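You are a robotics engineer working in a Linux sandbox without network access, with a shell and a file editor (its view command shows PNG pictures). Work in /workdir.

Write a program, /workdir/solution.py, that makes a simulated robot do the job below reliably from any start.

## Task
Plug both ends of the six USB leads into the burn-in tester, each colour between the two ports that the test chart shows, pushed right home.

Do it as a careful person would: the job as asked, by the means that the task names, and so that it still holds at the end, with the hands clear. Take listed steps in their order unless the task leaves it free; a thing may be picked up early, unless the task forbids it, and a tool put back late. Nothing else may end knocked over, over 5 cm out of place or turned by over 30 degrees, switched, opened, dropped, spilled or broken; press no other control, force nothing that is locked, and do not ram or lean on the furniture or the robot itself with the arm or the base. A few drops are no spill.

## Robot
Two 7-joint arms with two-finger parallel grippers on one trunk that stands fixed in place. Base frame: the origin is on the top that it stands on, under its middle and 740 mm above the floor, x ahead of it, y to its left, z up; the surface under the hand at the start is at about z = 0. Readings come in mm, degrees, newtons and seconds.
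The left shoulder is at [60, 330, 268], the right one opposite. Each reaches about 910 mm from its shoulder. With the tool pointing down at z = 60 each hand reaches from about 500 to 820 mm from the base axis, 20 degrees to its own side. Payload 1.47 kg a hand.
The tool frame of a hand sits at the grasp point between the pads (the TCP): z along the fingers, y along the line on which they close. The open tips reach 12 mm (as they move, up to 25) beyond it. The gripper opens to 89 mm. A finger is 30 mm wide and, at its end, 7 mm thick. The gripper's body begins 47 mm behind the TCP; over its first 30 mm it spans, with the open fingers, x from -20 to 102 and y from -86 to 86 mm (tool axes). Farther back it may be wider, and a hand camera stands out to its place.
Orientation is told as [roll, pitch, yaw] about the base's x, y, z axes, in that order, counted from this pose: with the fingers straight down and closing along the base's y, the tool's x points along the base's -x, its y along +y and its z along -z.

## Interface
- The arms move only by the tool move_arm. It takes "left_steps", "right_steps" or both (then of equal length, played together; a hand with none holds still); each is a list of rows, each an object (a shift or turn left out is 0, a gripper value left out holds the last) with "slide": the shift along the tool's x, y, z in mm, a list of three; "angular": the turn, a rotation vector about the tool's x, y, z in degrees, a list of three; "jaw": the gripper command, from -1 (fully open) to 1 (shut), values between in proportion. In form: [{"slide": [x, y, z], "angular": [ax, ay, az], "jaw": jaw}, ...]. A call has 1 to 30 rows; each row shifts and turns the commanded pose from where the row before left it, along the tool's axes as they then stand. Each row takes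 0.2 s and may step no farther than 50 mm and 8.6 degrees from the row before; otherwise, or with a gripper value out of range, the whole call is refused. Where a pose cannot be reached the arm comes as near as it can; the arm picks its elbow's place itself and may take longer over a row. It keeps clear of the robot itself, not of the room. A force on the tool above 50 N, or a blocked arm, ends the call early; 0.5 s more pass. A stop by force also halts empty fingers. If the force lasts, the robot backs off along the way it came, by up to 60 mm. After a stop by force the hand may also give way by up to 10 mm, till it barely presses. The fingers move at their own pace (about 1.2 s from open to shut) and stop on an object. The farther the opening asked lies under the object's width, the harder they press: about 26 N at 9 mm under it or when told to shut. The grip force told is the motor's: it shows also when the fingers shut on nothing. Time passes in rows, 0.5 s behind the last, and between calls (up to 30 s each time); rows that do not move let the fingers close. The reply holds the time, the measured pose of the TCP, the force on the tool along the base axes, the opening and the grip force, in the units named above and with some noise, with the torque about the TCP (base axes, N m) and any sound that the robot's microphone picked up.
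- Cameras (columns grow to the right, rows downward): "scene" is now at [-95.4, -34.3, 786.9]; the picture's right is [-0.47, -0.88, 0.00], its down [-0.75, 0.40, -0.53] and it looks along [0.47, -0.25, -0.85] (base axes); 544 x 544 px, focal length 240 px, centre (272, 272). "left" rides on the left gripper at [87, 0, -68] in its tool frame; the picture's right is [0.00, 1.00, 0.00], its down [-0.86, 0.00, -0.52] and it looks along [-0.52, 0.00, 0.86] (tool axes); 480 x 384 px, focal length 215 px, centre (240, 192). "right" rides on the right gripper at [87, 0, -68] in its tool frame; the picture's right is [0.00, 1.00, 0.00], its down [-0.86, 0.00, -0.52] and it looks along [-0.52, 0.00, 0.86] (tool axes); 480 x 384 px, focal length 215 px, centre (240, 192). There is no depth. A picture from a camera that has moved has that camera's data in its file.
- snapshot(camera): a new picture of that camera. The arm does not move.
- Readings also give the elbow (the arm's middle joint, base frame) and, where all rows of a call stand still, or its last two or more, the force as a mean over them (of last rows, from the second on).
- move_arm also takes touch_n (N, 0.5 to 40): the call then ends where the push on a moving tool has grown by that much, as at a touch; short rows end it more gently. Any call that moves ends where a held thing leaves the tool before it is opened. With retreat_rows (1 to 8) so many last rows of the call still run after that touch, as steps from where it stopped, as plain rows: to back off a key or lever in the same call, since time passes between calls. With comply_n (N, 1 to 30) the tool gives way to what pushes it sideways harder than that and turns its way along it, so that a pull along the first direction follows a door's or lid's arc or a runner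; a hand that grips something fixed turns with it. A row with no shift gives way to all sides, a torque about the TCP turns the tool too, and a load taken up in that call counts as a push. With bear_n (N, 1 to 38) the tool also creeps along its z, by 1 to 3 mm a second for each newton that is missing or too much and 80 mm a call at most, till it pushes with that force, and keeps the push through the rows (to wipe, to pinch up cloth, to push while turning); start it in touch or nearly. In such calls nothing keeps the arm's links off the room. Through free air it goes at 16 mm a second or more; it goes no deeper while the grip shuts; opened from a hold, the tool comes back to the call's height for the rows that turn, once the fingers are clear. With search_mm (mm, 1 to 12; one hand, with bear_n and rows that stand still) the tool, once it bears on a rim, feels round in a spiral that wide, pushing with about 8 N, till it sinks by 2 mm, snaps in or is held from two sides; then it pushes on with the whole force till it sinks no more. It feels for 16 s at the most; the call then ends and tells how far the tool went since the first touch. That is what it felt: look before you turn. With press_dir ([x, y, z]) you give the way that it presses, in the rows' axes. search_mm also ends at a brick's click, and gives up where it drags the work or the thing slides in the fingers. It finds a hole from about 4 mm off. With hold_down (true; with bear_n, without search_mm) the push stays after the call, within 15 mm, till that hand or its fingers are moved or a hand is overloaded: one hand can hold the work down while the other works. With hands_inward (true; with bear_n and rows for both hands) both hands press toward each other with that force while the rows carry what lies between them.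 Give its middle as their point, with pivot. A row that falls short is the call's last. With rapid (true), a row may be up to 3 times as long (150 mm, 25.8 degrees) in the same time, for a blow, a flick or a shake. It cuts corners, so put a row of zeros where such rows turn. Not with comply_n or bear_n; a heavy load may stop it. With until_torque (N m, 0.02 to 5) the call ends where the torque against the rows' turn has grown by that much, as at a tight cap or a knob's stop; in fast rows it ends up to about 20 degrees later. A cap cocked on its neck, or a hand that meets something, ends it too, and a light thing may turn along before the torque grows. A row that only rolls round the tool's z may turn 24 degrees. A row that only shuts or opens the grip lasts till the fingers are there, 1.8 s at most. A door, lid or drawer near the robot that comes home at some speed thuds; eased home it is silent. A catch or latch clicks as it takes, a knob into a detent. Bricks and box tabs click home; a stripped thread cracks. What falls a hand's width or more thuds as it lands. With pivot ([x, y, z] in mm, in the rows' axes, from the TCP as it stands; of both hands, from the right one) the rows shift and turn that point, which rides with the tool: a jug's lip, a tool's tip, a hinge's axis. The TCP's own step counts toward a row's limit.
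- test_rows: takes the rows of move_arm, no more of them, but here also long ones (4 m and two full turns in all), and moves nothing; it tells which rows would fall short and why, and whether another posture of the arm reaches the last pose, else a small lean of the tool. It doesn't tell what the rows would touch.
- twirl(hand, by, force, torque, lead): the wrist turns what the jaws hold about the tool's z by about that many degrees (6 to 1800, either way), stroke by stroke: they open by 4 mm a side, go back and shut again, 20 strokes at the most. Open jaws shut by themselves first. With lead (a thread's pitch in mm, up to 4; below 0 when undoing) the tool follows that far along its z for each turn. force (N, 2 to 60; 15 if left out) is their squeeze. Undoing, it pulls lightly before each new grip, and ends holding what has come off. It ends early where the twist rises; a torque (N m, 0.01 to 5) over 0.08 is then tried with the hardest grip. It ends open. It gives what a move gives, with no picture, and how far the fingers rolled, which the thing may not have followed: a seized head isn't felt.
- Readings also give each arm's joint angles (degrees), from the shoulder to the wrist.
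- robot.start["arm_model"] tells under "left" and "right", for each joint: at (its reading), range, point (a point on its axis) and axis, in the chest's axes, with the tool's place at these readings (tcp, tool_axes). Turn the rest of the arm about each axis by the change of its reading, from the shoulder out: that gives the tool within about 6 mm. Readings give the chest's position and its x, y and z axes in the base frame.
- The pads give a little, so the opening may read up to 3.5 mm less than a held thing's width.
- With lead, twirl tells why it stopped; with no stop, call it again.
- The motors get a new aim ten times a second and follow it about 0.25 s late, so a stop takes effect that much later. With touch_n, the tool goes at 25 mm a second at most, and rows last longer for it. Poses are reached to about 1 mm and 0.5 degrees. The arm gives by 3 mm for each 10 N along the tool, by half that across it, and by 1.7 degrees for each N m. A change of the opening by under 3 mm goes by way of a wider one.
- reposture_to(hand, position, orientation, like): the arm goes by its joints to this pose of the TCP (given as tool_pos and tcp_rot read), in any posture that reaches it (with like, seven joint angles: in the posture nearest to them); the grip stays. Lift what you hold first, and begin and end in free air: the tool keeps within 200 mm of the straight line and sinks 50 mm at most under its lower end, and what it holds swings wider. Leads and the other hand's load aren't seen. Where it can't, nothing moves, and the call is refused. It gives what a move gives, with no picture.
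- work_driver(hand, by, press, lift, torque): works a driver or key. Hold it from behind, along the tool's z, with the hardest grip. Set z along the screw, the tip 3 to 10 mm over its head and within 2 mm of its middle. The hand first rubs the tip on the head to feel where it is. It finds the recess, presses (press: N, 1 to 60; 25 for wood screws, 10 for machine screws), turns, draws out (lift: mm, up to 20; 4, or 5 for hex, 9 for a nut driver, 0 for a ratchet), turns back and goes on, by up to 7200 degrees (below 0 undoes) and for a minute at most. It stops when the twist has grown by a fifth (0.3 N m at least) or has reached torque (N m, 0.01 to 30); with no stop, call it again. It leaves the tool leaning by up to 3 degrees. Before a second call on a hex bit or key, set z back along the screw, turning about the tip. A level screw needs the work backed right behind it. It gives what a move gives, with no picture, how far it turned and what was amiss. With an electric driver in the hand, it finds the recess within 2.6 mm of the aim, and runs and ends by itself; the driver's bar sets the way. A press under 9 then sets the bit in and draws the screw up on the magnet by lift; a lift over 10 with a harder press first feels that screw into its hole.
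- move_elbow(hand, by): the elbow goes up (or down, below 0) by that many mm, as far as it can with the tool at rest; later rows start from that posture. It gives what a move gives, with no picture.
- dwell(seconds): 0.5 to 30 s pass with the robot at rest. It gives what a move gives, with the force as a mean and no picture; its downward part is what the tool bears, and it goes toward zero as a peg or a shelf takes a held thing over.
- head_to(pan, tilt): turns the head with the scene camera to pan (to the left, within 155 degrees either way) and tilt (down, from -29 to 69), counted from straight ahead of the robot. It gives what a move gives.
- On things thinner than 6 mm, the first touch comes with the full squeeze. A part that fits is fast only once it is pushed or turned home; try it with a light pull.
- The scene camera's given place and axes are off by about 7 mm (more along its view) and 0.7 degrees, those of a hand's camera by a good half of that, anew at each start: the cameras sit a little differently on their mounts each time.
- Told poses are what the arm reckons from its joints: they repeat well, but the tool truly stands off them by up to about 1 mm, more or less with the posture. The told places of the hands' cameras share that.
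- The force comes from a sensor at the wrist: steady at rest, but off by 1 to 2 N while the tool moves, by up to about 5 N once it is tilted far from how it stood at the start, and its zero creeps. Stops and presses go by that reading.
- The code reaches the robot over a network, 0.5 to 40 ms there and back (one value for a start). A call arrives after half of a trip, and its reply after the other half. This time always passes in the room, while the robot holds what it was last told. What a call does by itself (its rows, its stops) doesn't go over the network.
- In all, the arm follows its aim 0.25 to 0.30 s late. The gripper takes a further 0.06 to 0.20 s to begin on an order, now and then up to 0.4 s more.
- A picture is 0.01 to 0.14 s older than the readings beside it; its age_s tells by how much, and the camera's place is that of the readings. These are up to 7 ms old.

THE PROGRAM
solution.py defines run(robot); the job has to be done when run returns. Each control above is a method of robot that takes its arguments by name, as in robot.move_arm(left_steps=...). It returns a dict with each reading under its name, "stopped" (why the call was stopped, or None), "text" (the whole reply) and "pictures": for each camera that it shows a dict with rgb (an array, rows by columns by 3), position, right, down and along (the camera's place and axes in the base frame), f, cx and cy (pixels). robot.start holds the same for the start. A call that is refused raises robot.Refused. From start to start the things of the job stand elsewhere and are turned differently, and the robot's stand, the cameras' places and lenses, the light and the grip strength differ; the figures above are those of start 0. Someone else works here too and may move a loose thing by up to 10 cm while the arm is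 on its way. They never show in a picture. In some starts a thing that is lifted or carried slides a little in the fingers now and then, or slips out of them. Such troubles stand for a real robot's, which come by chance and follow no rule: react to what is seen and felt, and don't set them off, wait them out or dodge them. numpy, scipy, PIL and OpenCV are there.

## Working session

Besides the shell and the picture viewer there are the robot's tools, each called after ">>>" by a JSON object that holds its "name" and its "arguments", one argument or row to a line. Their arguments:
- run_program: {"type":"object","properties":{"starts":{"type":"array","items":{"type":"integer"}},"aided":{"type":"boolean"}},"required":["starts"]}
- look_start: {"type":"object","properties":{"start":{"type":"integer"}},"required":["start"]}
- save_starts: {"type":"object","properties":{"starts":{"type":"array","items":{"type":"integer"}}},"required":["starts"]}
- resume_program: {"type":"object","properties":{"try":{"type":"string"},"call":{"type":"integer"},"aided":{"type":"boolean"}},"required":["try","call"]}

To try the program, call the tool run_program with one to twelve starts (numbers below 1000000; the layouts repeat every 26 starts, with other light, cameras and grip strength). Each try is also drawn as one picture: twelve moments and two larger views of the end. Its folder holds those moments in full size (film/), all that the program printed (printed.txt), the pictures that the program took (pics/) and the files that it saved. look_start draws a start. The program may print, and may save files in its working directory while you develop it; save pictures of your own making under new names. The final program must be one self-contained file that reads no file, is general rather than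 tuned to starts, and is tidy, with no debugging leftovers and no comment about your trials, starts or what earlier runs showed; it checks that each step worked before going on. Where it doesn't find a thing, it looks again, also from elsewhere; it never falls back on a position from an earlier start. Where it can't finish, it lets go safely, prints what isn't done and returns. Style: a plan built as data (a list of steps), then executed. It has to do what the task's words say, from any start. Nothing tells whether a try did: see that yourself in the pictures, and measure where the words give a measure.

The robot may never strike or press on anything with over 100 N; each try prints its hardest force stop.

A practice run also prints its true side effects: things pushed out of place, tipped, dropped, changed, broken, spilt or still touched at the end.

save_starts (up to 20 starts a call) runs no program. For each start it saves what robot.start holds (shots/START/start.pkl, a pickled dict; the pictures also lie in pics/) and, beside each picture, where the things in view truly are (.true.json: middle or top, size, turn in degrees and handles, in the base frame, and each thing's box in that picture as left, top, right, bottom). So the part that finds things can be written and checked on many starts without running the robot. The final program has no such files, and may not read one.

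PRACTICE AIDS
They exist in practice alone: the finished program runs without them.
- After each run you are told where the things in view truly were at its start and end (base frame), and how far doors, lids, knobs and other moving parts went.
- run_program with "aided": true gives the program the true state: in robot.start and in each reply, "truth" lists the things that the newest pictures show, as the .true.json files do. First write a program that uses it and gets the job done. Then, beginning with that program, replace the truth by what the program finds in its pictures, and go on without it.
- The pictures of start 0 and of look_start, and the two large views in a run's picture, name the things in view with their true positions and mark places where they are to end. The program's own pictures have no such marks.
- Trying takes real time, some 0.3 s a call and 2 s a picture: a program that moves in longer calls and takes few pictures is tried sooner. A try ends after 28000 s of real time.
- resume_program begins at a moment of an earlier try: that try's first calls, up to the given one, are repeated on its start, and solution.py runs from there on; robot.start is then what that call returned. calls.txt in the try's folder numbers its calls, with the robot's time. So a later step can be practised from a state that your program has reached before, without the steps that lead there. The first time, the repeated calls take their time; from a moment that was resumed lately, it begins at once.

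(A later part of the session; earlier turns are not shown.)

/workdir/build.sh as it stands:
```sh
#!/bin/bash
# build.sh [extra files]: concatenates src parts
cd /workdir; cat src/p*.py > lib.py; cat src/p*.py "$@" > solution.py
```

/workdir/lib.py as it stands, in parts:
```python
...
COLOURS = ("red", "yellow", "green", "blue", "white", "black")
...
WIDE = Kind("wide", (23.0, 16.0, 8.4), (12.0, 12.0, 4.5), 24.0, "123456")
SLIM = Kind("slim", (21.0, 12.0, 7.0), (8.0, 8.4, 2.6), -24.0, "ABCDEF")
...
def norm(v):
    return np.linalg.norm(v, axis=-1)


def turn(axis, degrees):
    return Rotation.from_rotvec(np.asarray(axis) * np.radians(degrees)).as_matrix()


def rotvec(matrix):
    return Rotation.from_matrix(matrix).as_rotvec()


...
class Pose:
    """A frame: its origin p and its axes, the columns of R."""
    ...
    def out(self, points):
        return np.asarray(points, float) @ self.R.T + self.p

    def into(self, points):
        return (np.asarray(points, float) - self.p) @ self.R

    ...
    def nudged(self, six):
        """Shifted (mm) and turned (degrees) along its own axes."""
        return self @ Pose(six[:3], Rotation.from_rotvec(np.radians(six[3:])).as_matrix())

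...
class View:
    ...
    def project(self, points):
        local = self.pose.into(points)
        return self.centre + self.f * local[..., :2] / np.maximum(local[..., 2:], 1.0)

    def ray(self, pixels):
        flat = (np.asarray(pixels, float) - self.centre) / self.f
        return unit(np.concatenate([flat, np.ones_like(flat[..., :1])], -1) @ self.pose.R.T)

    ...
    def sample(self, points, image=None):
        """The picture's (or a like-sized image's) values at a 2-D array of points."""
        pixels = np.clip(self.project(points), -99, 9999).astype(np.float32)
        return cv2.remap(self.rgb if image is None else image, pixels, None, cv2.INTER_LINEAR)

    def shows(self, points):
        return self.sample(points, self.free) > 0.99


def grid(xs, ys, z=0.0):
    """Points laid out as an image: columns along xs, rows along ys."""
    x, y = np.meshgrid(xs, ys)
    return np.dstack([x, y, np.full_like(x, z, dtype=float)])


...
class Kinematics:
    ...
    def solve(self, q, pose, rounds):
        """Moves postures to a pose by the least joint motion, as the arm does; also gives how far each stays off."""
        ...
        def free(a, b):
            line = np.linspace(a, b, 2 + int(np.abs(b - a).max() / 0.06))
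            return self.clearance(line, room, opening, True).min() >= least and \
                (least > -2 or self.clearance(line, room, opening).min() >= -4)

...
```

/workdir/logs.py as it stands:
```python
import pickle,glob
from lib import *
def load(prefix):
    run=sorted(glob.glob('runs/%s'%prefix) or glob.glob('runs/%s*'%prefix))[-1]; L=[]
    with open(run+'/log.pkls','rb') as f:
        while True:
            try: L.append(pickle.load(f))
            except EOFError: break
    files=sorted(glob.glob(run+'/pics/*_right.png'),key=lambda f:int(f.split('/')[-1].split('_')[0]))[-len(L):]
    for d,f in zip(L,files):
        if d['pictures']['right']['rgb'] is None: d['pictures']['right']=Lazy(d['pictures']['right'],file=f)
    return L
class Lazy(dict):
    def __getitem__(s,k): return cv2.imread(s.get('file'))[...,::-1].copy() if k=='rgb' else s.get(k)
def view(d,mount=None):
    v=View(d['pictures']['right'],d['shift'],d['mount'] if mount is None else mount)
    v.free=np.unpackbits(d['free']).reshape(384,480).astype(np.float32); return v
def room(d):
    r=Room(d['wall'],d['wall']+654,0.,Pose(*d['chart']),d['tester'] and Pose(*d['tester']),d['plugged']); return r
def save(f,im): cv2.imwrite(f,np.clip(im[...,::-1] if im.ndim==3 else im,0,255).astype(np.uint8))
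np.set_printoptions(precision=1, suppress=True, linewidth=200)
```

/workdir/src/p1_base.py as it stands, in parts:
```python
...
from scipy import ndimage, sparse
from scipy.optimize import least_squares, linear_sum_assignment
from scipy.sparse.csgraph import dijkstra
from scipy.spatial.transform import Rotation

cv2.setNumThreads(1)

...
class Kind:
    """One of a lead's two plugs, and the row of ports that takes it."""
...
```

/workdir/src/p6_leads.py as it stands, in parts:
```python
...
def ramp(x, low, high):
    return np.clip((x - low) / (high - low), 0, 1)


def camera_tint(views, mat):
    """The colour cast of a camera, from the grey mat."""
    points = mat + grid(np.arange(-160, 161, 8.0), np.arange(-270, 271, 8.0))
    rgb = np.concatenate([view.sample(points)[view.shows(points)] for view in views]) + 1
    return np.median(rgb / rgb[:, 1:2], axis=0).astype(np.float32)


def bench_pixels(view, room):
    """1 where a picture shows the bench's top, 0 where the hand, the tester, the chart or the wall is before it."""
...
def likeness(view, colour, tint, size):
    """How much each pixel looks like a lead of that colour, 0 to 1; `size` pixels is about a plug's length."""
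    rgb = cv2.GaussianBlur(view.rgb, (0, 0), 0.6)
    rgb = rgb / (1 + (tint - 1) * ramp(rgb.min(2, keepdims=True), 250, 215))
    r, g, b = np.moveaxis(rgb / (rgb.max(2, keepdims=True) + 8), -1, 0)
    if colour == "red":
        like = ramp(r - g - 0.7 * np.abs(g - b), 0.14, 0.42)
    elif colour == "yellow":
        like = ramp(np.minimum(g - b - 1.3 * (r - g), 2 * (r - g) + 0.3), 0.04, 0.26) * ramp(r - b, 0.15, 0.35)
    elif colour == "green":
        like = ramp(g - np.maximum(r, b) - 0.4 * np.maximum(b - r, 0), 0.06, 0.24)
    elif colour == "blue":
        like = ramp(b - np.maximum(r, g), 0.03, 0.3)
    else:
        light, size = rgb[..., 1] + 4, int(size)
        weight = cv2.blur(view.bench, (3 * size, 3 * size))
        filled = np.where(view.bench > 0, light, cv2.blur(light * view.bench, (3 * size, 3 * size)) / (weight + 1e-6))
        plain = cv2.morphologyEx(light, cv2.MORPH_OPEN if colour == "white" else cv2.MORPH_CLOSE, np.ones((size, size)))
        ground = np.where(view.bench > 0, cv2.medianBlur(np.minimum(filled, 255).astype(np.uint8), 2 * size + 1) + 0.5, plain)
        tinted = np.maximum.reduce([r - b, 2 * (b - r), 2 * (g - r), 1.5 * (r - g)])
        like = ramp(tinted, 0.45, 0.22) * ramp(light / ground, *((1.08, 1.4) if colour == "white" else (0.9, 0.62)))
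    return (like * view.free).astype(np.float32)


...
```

View /workdir/tmp/a.png

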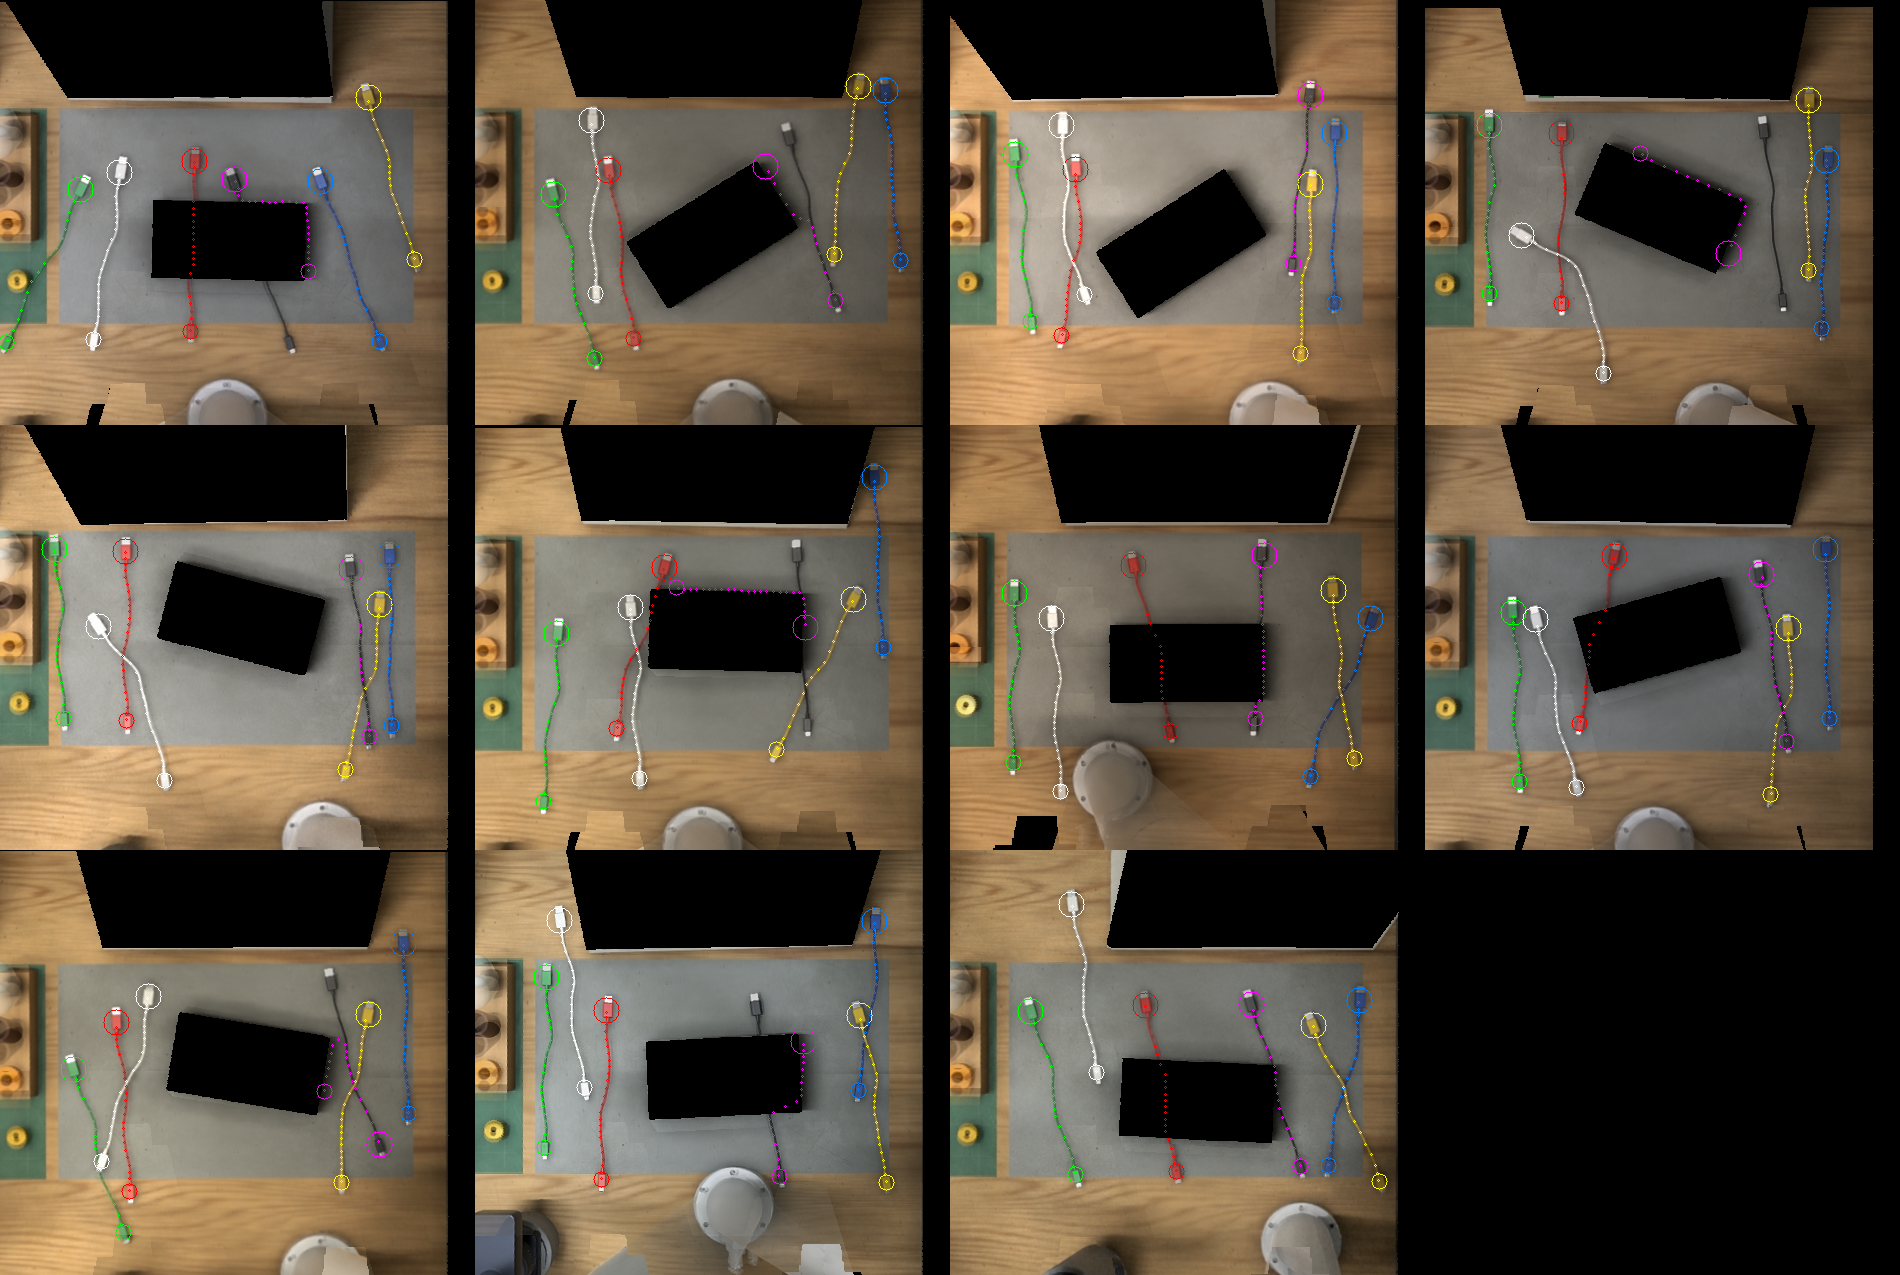

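```bash
cd /workdir && python3 - <<'EOF'
s=open('src/p6_leads.py').read()
a=s.index("        light, size = rgb[..., 1] + 4"); b=s.index("        tinted =")
s=s[:a]+'''        light, square = rgb[..., 1] + 4, np.ones((int(size), int(size)))
        wipe, stricter = (cv2.MORPH_OPEN, np.maximum) if colour == "white" else (cv2.MORPH_CLOSE, np.minimum)
        filled = light[tuple(ndimage.distance_transform_edt(view.bench == 0, None, False, True))]
        usual = cv2.medianBlur(np.minimum(filled, 255).astype(np.uint8), 2 * int(size) + 1) + 0.5
        ground = np.where(view.bench > 0, stricter(usual, cv2.morphologyEx(filled, wipe, square)), cv2.morphologyEx(light, wipe, square))
'''+s[b:]
s+='''def box_outline(origins, rays, centre, half):
    """How far rays (one row of them per origin) pass outside a box's outline, and the face that each meets."""
    origins = (origins - centre)[:, None]
    size, moment = np.abs(rays) + 1e-6, np.abs(np.cross(origins, rays))
    j, k = [1, 2, 0], [2, 0, 1]
    gaps = (moment - half[j] * size[..., k] - half[k] * size[..., j]) / np.hypot(size[..., j], size[..., k])
    return gaps.max(-1), (-origins * np.sign(rays) - half) / size


class Patch:
    """The pixels round a plug in one picture."""

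    def __init__(self, view, like, place, reach, every):
        self.origin, scale = view.pose.p, norm(place - view.pose.p) / view.f
        pixels = grid(np.arange(0, like.shape[1], every), np.arange(0, like.shape[0], every))[..., :2].astype(int).reshape(-1, 2)
        pixels = pixels[np.abs(pixels - view.project(place)).max(1) < 1.8 * reach / scale]
        pixels = pixels[(norm(np.cross(view.ray(pixels), place - self.origin)) < reach) & (view.free[pixels[:, 1], pixels[:, 0]] > 0)]
        self.rays, self.like = view.ray(pixels).astype(np.float32), like[pixels[:, 1], pixels[:, 0]]
        self.light = np.log(view.rgb[pixels[:, 1], pixels[:, 0]].mean(1) + 15)
        self.soft = 0.45 * scale * every

    def cover(self, kind, places, axes):
        """For poses of a plug, how much of each pixel its body, its tail and its shell cover; and the body's faces."""
        origins, rays = np.einsum("ni,nij->nj", self.origin - places, axes).astype(np.float32), self.rays @ axes.astype(np.float32)
        length = kind.body[0]

        def part(x, size, rounding):
            gap, faces = box_outline(origins, rays, np.float32([x, 0, 0]), np.float32(size) / 2 - np.float32(rounding))
            return 0.5 + 0.5 * np.tanh((rounding - gap) / (2 * self.soft)), faces

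        (body, faces), tail = part(-length / 2, kind.body, 0.8), part(-length - 4, (14, 6, 6), 3)[0]
        shell = part(kind.shell[0] / 2, kind.shell, 0.3)[0]
        shell = np.where(origins[:, :1] > 0, shell, shell * (1 - body))
        return np.minimum(body, 1 - shell), tail * (1 - body), shell, faces

    def match(self, kind, places, axes):
        """How well each pose's outline agrees with the colour, up to 1."""
        body, tail, shell, _ = self.cover(kind, places, axes)
        return 2 * ((body + tail) @ self.like) / (((body + tail) ** 2).sum(1) + (1 - 0.8 * shell) @ self.like ** 2 + 1e-6)

    def misfit(self, kind, pose):
        """What is left of the colour and of the faces' shading once a plug at that pose is taken out."""
        body, tail, shell, faces = (part[0] for part in self.cover(kind, pose.p[None], pose.R[None]))
        faces = np.exp((faces - faces.max(1, keepdims=True)) / (3 * self.soft))
        faces /= faces.sum(1, keepdims=True)
        parts, usual = np.c_[faces * body[:, None], tail, shell], np.array([0.9, 0.9, 0.9, 0.9, 0.2])
        pull = np.diag([1, 1, 1, 1, 0.1]) * (0.02 * body.sum() + 1)
        levels = usual + np.linalg.solve(parts.T @ parts + pull, parts.T @ (self.like - parts @ usual))
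        inner = ramp(body, 0.8, 1)
        shades = (faces.T @ (inner * self.light)) / (faces.T @ inner + 1e-6)
        return np.r_[self.like - parts @ levels, inner * (self.light - faces @ shades)]


def refine_plug(patches, kind, pose, freedom=np.eye(6), spread=(10, 10, 10, 40, 40, 40)):
    """Fits a plug's pose to patches, moving it only by the rows of `freedom`. Also gives what is left unexplained."""
    def residuals(x):
        moved = pose.nudged(x @ freedom)
        return np.concatenate([patch.misfit(kind, moved) for patch in patches] + [x @ freedom / spread])

    x, probes = np.zeros(len(freedom)), np.diag(np.where(freedom[:, :3].any(1), 0.1, 0.5))
    now = residuals(x)
    for _ in range(14):
        slopes = np.column_stack([(residuals(x + probe) - now) / probe.max() for probe in probes])
        step = -np.linalg.solve(slopes.T @ slopes, slopes.T @ now)
        after, k = min(((residuals(x + k * step), k) for k in (0.4, 1, 2.5)), key=lambda pair: pair[0] @ pair[0])
        if after @ after > 0.999 * (now @ now):
            break
        x, now = x + k * step, after
    return pose.nudged(x @ freedom), float(now @ now)


def plug_places(views, likes, points, count):
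    """Those of a block of points (planes, rows, columns) that all pictures show inside a plug-sized spot."""
    answers = []
    for view, like in zip(views, likes):
        scale = view.f / norm(points.mean((0, 1, 2)) - view.pose.p)
        spot = cv2.GaussianBlur(like, (0, 0), 4.5 * scale) - 0.6 * cv2.GaussianBlur(like, (0, 0), 14 * scale)
        flat = points.reshape(-1, *points.shape[2:])
        answers.append(np.where(view.shows(flat), view.sample(flat, spot), 0.2).reshape(points.shape[:3]))
    answer = (np.min(answers, 0) + np.mean(answers, 0)) / 2
    peaks = (answer == ndimage.maximum_filter(answer, 7)) & (answer > max(0.24, 0.7 * answer.max()))
    return points[peaks][np.argsort(-answer[peaks])][:count]


def find_plug(views, likes, kinds, points, turns):
    """The plug among some points, starting from some orientations: its kind, its pose and how well it matches.

    The pose has its origin where the shell leaves the body, x toward the tip and y across the width.
    """
    found = []
    for place in plug_places(views, likes, points, 3):
        rough, fine = ([Patch(view, like, place, 26, every) for view, like in zip(views, likes)] for every in (3, 1))
        fits = []
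        for kind in kinds:
            places = place + turns[:, :, 0] * kind.body[0] / 2
            scores = sum(patch.match(kind, places, turns) for patch in rough)
            for _ in range(2 if len(turns) < 100 else 4):
                i = np.argmax(scores)
                fits.append((kind, *refine_plug(fine, kind, Pose(places[i], turns[i]))))
                scores[np.einsum("nij,ij->n", turns, turns[i]) > 2.3] = -1
        kind, pose, _ = min(fits, key=lambda fit: fit[2])
        found.append((kind, pose, np.mean([patch.match(kind, pose.p[None], pose.R[None])[0] for patch in fine if patch.like.size > 300])))
    return max(found, key=lambda fit: fit[2], default=(None, None, 0.0))


FLAT_TURNS = np.array([turn(Z, yaw) for yaw in range(0, 360, 10)])
ALL_TURNS = np.array([turn(Z, yaw) @ turn(Y, dip) @ turn(X, roll) for dip, every in ((-25, 30), (0, 20), (25, 20), (50, 30), (75, 60))
                      for yaw in range(0, 360, every) for roll in (-45, 0, 45, 90)])


'''
open('src/p6_leads.py','w').write(s)
EOF
./build.sh; python3 t_leads.py 013 | awk '{print $1,$11,$12,$13,$14}'; cat > t_plug.py <<'EOF'
from logs import *
import sys,time
E={}
for s in (0,1,2,3,4,5,7,11):
    A=load('013_start%d'%s); T={t['name']:t for d in A for t in d['truth']}; R=room(A[-1])
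    tint=camera_tint([view(d) for d in A if d['tag'].startswith('over')],np.array([R.chart.p[0]-188,R.wall_y+347,0]))
    for c in COLOURS:
        for k in (WIDE,SLIM):
            n=f'{c} {k.name} plug'; V=[view(d) for d in A if d['tag'].startswith(n)]
            if len(V)<2: continue
            for v in V: v.bench=bench_pixels(v,R); v.free=v.bench
            g=T[n]; ce=np.array(g['centre']); t=time.time()
            likes=[likeness(v,c,tint,40) for v in V]
            pts=np.stack([grid(np.arange(-30,31,2.)+ce[0],np.arange(-30,31,2.)+ce[1],z) for z in np.arange(2,30,2.)])
            kind,P,sc=find_plug(V,likes,(WIDE,SLIM),pts,ALL_TURNS if len(sys.argv)>1 else FLAT_TURNS)
            if kind is None: print(s,n,'none'); continue
            G=Pose(ce,turn(Z,g['yaw']+(90 if k is WIDE else -90))@turn(Y,90-g['tilt']))
            e=np.r_[G.into(P.out([(k.shell[0]-k.body[0])/2,0,0])),np.degrees(rotvec(G.R.T@P.R)),sc*100,time.time()-t]
            if kind is not k or norm(e[:3])>3 or abs(e[3])>20 or abs(e[4:6]).max()>8: print(s,n,kind.name,e)
            else: E.setdefault(n,[]).append(e)
for n,e in E.items(): print(n,len(e),np.mean(e,0),np.std(e,0)[:7])
EOF
python3 t_plug.py all
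```

```text
runs/013_start0 3/0 2/-3 1/-1 0/-3
runs/013_start1 1/-1 3/-1 271/-175 268/160
runs/013_start10 1/0 1/-3 1/-6 2/2
runs/013_start11 4/-2 1/0 4/-13 ?
runs/013_start2 1/0 2/-3 2/-6 1/2
runs/013_start3 2/-5 0/-2 4/-11 19/-2
runs/013_start4 2/-2 2/-3 5/-14 7/2
runs/013_start5 1/-2 2/0 4/-10 1/-3
runs/013_start7 1/0 3/0 270/-174 269/163
runs/013_start8 0/2 1/-1 3/-11 2/-5
runs/013_start9 0/-3 1/1 1/-6 1/1
0 green wide plug wide [ 0.7  0.8  1.8 38.2 -2.3  2.1 87.2  2.9]
0 green slim plug slim [ 1.6 -1.1 -2.6  3.5  2.1  0.4 94.9  1.4]
0 white slim plug slim [ 1.8 -1.  -2.8 -4.4  5.1 -0.6 86.1  2.9]
0 black wide plug wide [ -1.1  -3.1  -9.8 -44.2  15.6   1.2  83.1   6.2]
1 green slim plug slim [  0.9   1.   -1.8 -27.3  -1.6   0.4  93.2   1.8]
1 white wide plug wide [ -0.4  -0.6   1.  -22.9   3.    1.5  89.9   1.5]
1 black wide plug wide [ -0.9  -2.6  -8.4 -37.7  10.7   0.7  86.5   4.3]
1 black slim plug wide [-0.5  1.6 -1.1 26.4 -6.6  4.6 92.   1.4]
2 green wide plug wide [ 0.3  0.4  1.3 41.1 -4.7  2.1 86.1  3.3]
2 green slim plug wide [ 1.7 -1.1 -2.3 68.5  0.2 -1.2 87.2  2.5]
2 white slim plug slim [ 0.9 -0.5 -3.   4.8  5.4  1.4 88.2  2.1]
2 black wide plug wide [  0.   -2.6  -9.  -45.5   9.8   0.5  83.5   5.4]
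2 black slim plug wide [ 1.1  1.6 -5.7 -8.9  2.2 -0.3 91.2  2.1]
3 green wide plug wide [ 1.2 -0.2  1.4 40.7 -3.2  1.9 90.   2.9]
3 green slim plug slim [-0.9  0.8 -0.3 26.9 -3.8  1.8 92.7  2.3]
3 blue slim plug wide [ -0.2   0.7  -1.6 109.4  -0.1  -0.2  96.7   2. ]
3 white wide plug wide [ 0.3  0.5  1.4 92.4 -1.2 -0.4 88.3  1.6]
3 black wide plug wide [  0.8  -2.8  -6.9 -37.1   8.5   0.4  83.1   2.6]
3 black slim plug wide [ 1.3  3.3 -3.3 41.8 -3.2  3.6 84.9  6.1]
4 blue slim plug slim [ 0.2  0.4  0.9 31.9 -2.8 -0.  94.1  2.2]
4 white wide plug wide [ 0.2  0.2  3.3 33.7  1.  -0.6 88.6  1.9]
4 black wide plug wide [  0.8  -3.3  -6.  -33.9  10.    0.4  85.4   5.4]
4 black slim plug wide [ 0.5 -0.  -3.1 26.2  0.2  2.  89.1  5.8]
5 yellow slim plug slim [-0.5 -0.8  0.6 27.7 -2.9  0.4 95.1  1.9]
5 white slim plug slim [ 2.2  1.4 -2.6  7.   6.9  1.1 89.6  2.1]
5 black wide plug wide [ -0.6  -3.6  -8.3 -44.1   9.5  -1.   83.9   5.5]
5 black slim plug wide [ -7.9   0.6  -4.6  -2.8  -5.4 178.9  83.4   2.9]
7 yellow slim plug slim [-0.1  2.1 -2.7 19.4  0.1  0.4 95.9  2.1]
7 green wide plug wide [-0.1  0.2  4.  47.1 -7.6  3.1 89.8  2.9]
7 white slim plug slim [ 0.   0.2  1.  96.6  2.2  1.8 91.7  2.5]
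7 black wide plug wide [  0.   -3.7  -8.  -42.6   9.4   1.1  84.5   6.6]
11 white slim plug wide [ -10.8    0.5   -1.4   -8.3  -80.1 -151.2   83.8    3.4]
11 black wide plug wide [ -0.8  -2.5  -8.  -39.4  11.    0.9  80.9   5.8]
red wide plug 8 [ 0.6 -0.1 -0.8  0.4  0.2 -0.2 98.   1.9] [0.4 0.3 0.6 0.6 0.3 0.5 0.4]
red slim plug 8 [ 0.4 -0.  -1.3  4.9 -0.2 -0.2 96.3  1.9] [0.5 0.5 0.4 8.2 1.1 0.4 1.4]
yellow wide plug 8 [ 0.6 -0.  -0.7  3.5  0.   0.2 96.5  2.1] [0.8 0.5 0.3 7.5 0.9 0.4 1.4]
yellow slim plug 6 [ 0.1  0.3 -1.5  3.3 -0.4  0.  95.1  2. ] [ 0.5  0.4  0.5 10.9  0.8  0.5  2.2]
blue wide plug 7 [ 0.6 -0.2 -0.8  0.2  1.  -0.2 98.4  2.1] [ 0.7  0.3  0.8 11.6  1.   0.5  0.6]
blue slim plug 6 [ 0.1 -0.5 -1.5 -3.  -0.8 -0.2 94.8  2.3] [ 0.4  0.7  0.6 13.2  1.5  0.9  1.9]
white wide plug 5 [-0.1  0.3 -0.5  4.1 -1.5  0.3 87.8  2.2] [0.4 0.7 0.6 6.6 1.5 0.7 0.6]
black slim plug 1 [ 0.1 -0.4 -2.5  4.6  1.7 -0.4 93.2  2.6] [0. 0. 0. 0. 0. 0. 0.]
green wide plug 4 [ 0.4 -0.7 -1.2 -1.6  1.6  0.8 94.   2.4] [0.6 0.2 0.8 3.4 0.7 0.2 2.1]
white slim plug 3 [ 0.2  0.4 -2.2  4.3  2.9  0.2 81.9  3.2] [0.3 0.5 0.3 4.9 1.1 1.1 9.6]
green slim plug 4 [-0.1  0.3 -1.9 -4.1  0.9  0.1 92.2  2.6] [0.5 0.5 0.6 6.7 1.4 0.5 1.4]
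```

```bash
cd /workdir && python3 - <<'EOF'
s=open('src/p6_leads.py').read()
a=s.index("class Patch:"); b=s.index("def refine_plug")
s=s[:a]+'''class Patch:
    """The pixels round a plug in one picture."""

    def __init__(self, view, like, place, reach, every):
        self.origin, scale = view.pose.p, norm(place - view.pose.p) / view.f
        pixels = grid(np.arange(0, like.shape[1], every), np.arange(0, like.shape[0], every))[..., :2].astype(int).reshape(-1, 2)
        pixels = pixels[np.abs(pixels - view.project(place)).max(1) < 1.8 * reach / scale]
        pixels = pixels[(norm(np.cross(view.ray(pixels), place - self.origin)) < reach) & (view.free[pixels[:, 1], pixels[:, 0]] > 0)]
        at = pixels[:, 1], pixels[:, 0]
        self.rays, self.like, self.soft = view.ray(pixels).astype(np.float32), like[at], 0.4 * scale * every
        ground = cv2.medianBlur(view.rgb.astype(np.uint8), int(50 / scale) | 1)[at]
        level = 30 + ground.sum() / max(ground.size, 1)
        self.seen = np.c_[np.sqrt(view.rgb[at] / level), 0.15 * self.like]
        self.ground = np.c_[np.sqrt(ground / level), 0 * self.like]

    def cover(self, kind, places, axes):
        """For poses of a plug, how much of each pixel its body, its tail and its shell cover; and their faces."""
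        origins, rays = np.einsum("ni,nij->nj", self.origin - places, axes).astype(np.float32), self.rays @ axes.astype(np.float32)
        length = kind.body[0]

        def part(x, size, rounding):
            gap, faces = box_outline(origins, rays, np.float32([x, 0, 0]), np.float32(size) / 2 - np.float32(rounding))
            return 0.5 + 0.5 * np.tanh((rounding - gap) / np.float32(2 * self.soft)), faces

        body, body_faces = part(-length / 2, kind.body, 0.8)
        shell, shell_faces = part(kind.shell[0] / 2, kind.shell, 0.3)
        shell = np.where(origins[:, :1] > 0, shell, np.minimum(shell, 1 - body))
        tail = np.minimum(part(-length - 6, (20, 6, 6), 3)[0], 1 - body)
        return np.minimum(body, 1 - shell), tail, shell, body_faces, shell_faces

    def match(self, kind, places, axes):
        """How well each pose's outline agrees with the colour, up to 1."""
        body, tail, shell, _, _ = self.cover(kind, places, axes)
        return 2 * ((body + tail) @ self.like) / (((body + tail) ** 2).sum(1) + (1 - 0.8 * shell) @ self.like ** 2 + 1e-6)

    def misfit(self, kind, pose):
        """How the pixels differ from a plug at that pose, each face in its best colour, before the usual ground."""
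        body, tail, shell, *faces = (part[0] for part in self.cover(kind, pose.p[None], pose.R[None]))
        parts = np.c_[softmax(faces[0] / (3 * self.soft), 1) * body[:, None], tail, softmax(faces[1] / (3 * self.soft), 1) * shell[:, None]]
        left = self.seen - (1 - parts.sum(1, keepdims=True)) * self.ground
        alike = block_diag(np.eye(4) - 1 / 4, (np.eye(3) - 1 / 3) / 4) * 0.02 * body.sum() + 0.01 * np.eye(7)
        left = left - parts @ np.linalg.solve(parts.T @ parts + alike, parts.T @ left)
        return (left / (0.006 + (left ** 2).sum(1, keepdims=True)) ** 0.3).ravel()


'''+s[b:]
open('src/p6_leads.py','w').write(s)
s=open('src/p1_base.py').read()
s=s.replace("from scipy.optimize","from scipy.linalg import block_diag\nfrom scipy.optimize").replace("import Rotation\n","import Rotation\nfrom scipy.special import softmax\n")
open('src/p1_base.py','w').write(s)
EOF
./build.sh; cat > t_dims.py <<'EOF'
from logs import *
for k in (WIDE,SLIM):
  O=[]
  for s in (0,1,2,3,5,7,11):
    A=load('013_start%d'%s); T={t['name']:t for d in A for t in d['truth']}; R=room(A[-1])
    for c in ('red','blue'):
        n=f'{c} {k.name} plug'; V=[view(d) for d in A if d['tag'].startswith(n)]
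        if len(V)<2: continue
        g=T[n]; G=Pose(g['centre'],turn(Z,g['yaw']+(90 if k is WIDE else -90))); P=G.nudged([(k.body[0]-k.shell[0])/2,0,0,0,0,0])
        ps=[Patch(v,likeness(v,c,np.float32([1.04,1,.92]),40),P.out([-9,0,0]),26,1) for v in V]
        P,_=refine_plug(ps,k,P,np.eye(6)[[0,1,2,5]])
        f=lambda x:np.concatenate([p.misfit(Kind('',tuple(x[:3]),tuple(x[3:6]),0,''),P.nudged([*(x[6:9]-5),0,0,0])) for p in ps])
        x=least_squares(f,np.r_[k.body,k.shell,5,5,5],diff_step=.01,max_nfev=12).x
        O.append(np.r_[x[:6],P.p[2]+x[8]-5])
  print(np.round(np.median(O,0),2).tolist(),np.array(O)[:,-1])
EOF
python3 t_dims.py
```

```text
[23.21, 15.65, 8.12, 11.22, 12.61, 4.12, 2.49] [ 2.2 -0.1  1.   2.   2.2  3.   1.9  3.1  3.3  3.   3.1  2.5  2.7]
[21.63, 12.7, 5.07, 6.2, 7.77, 3.08, 1.92] [1.5 1.6 0.7 0.8 2.1 2.3 2.5 3.  2.7 1.9 1.9 1.5 1.9 1.8]
```

```bash
cd /workdir && ls && wc -l src/*.py
```

```text
an.py
build.sh
dev.py
exp.py
harness.py
kin.py
layouts.py
lib.py
logs.py
mkstate.py
mont.py
pics
runs
shots
show.py
solution.py
src
start0
state.py
t_crop.py
t_dims.py
t_feas.py
t_leads.py
t_like.py
t_plug.py
t_room.py
t_tester.py
tmp
trc.py
truth.py
  183 src/p1_base.py
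  194 src/p2_kin.py
  125 src/p3_arm.py
  133 src/p4_tester.py
   63 src/p5_room.py
  229 src/p6_leads.py
   72 src/p7_survey.py
  999 total
```

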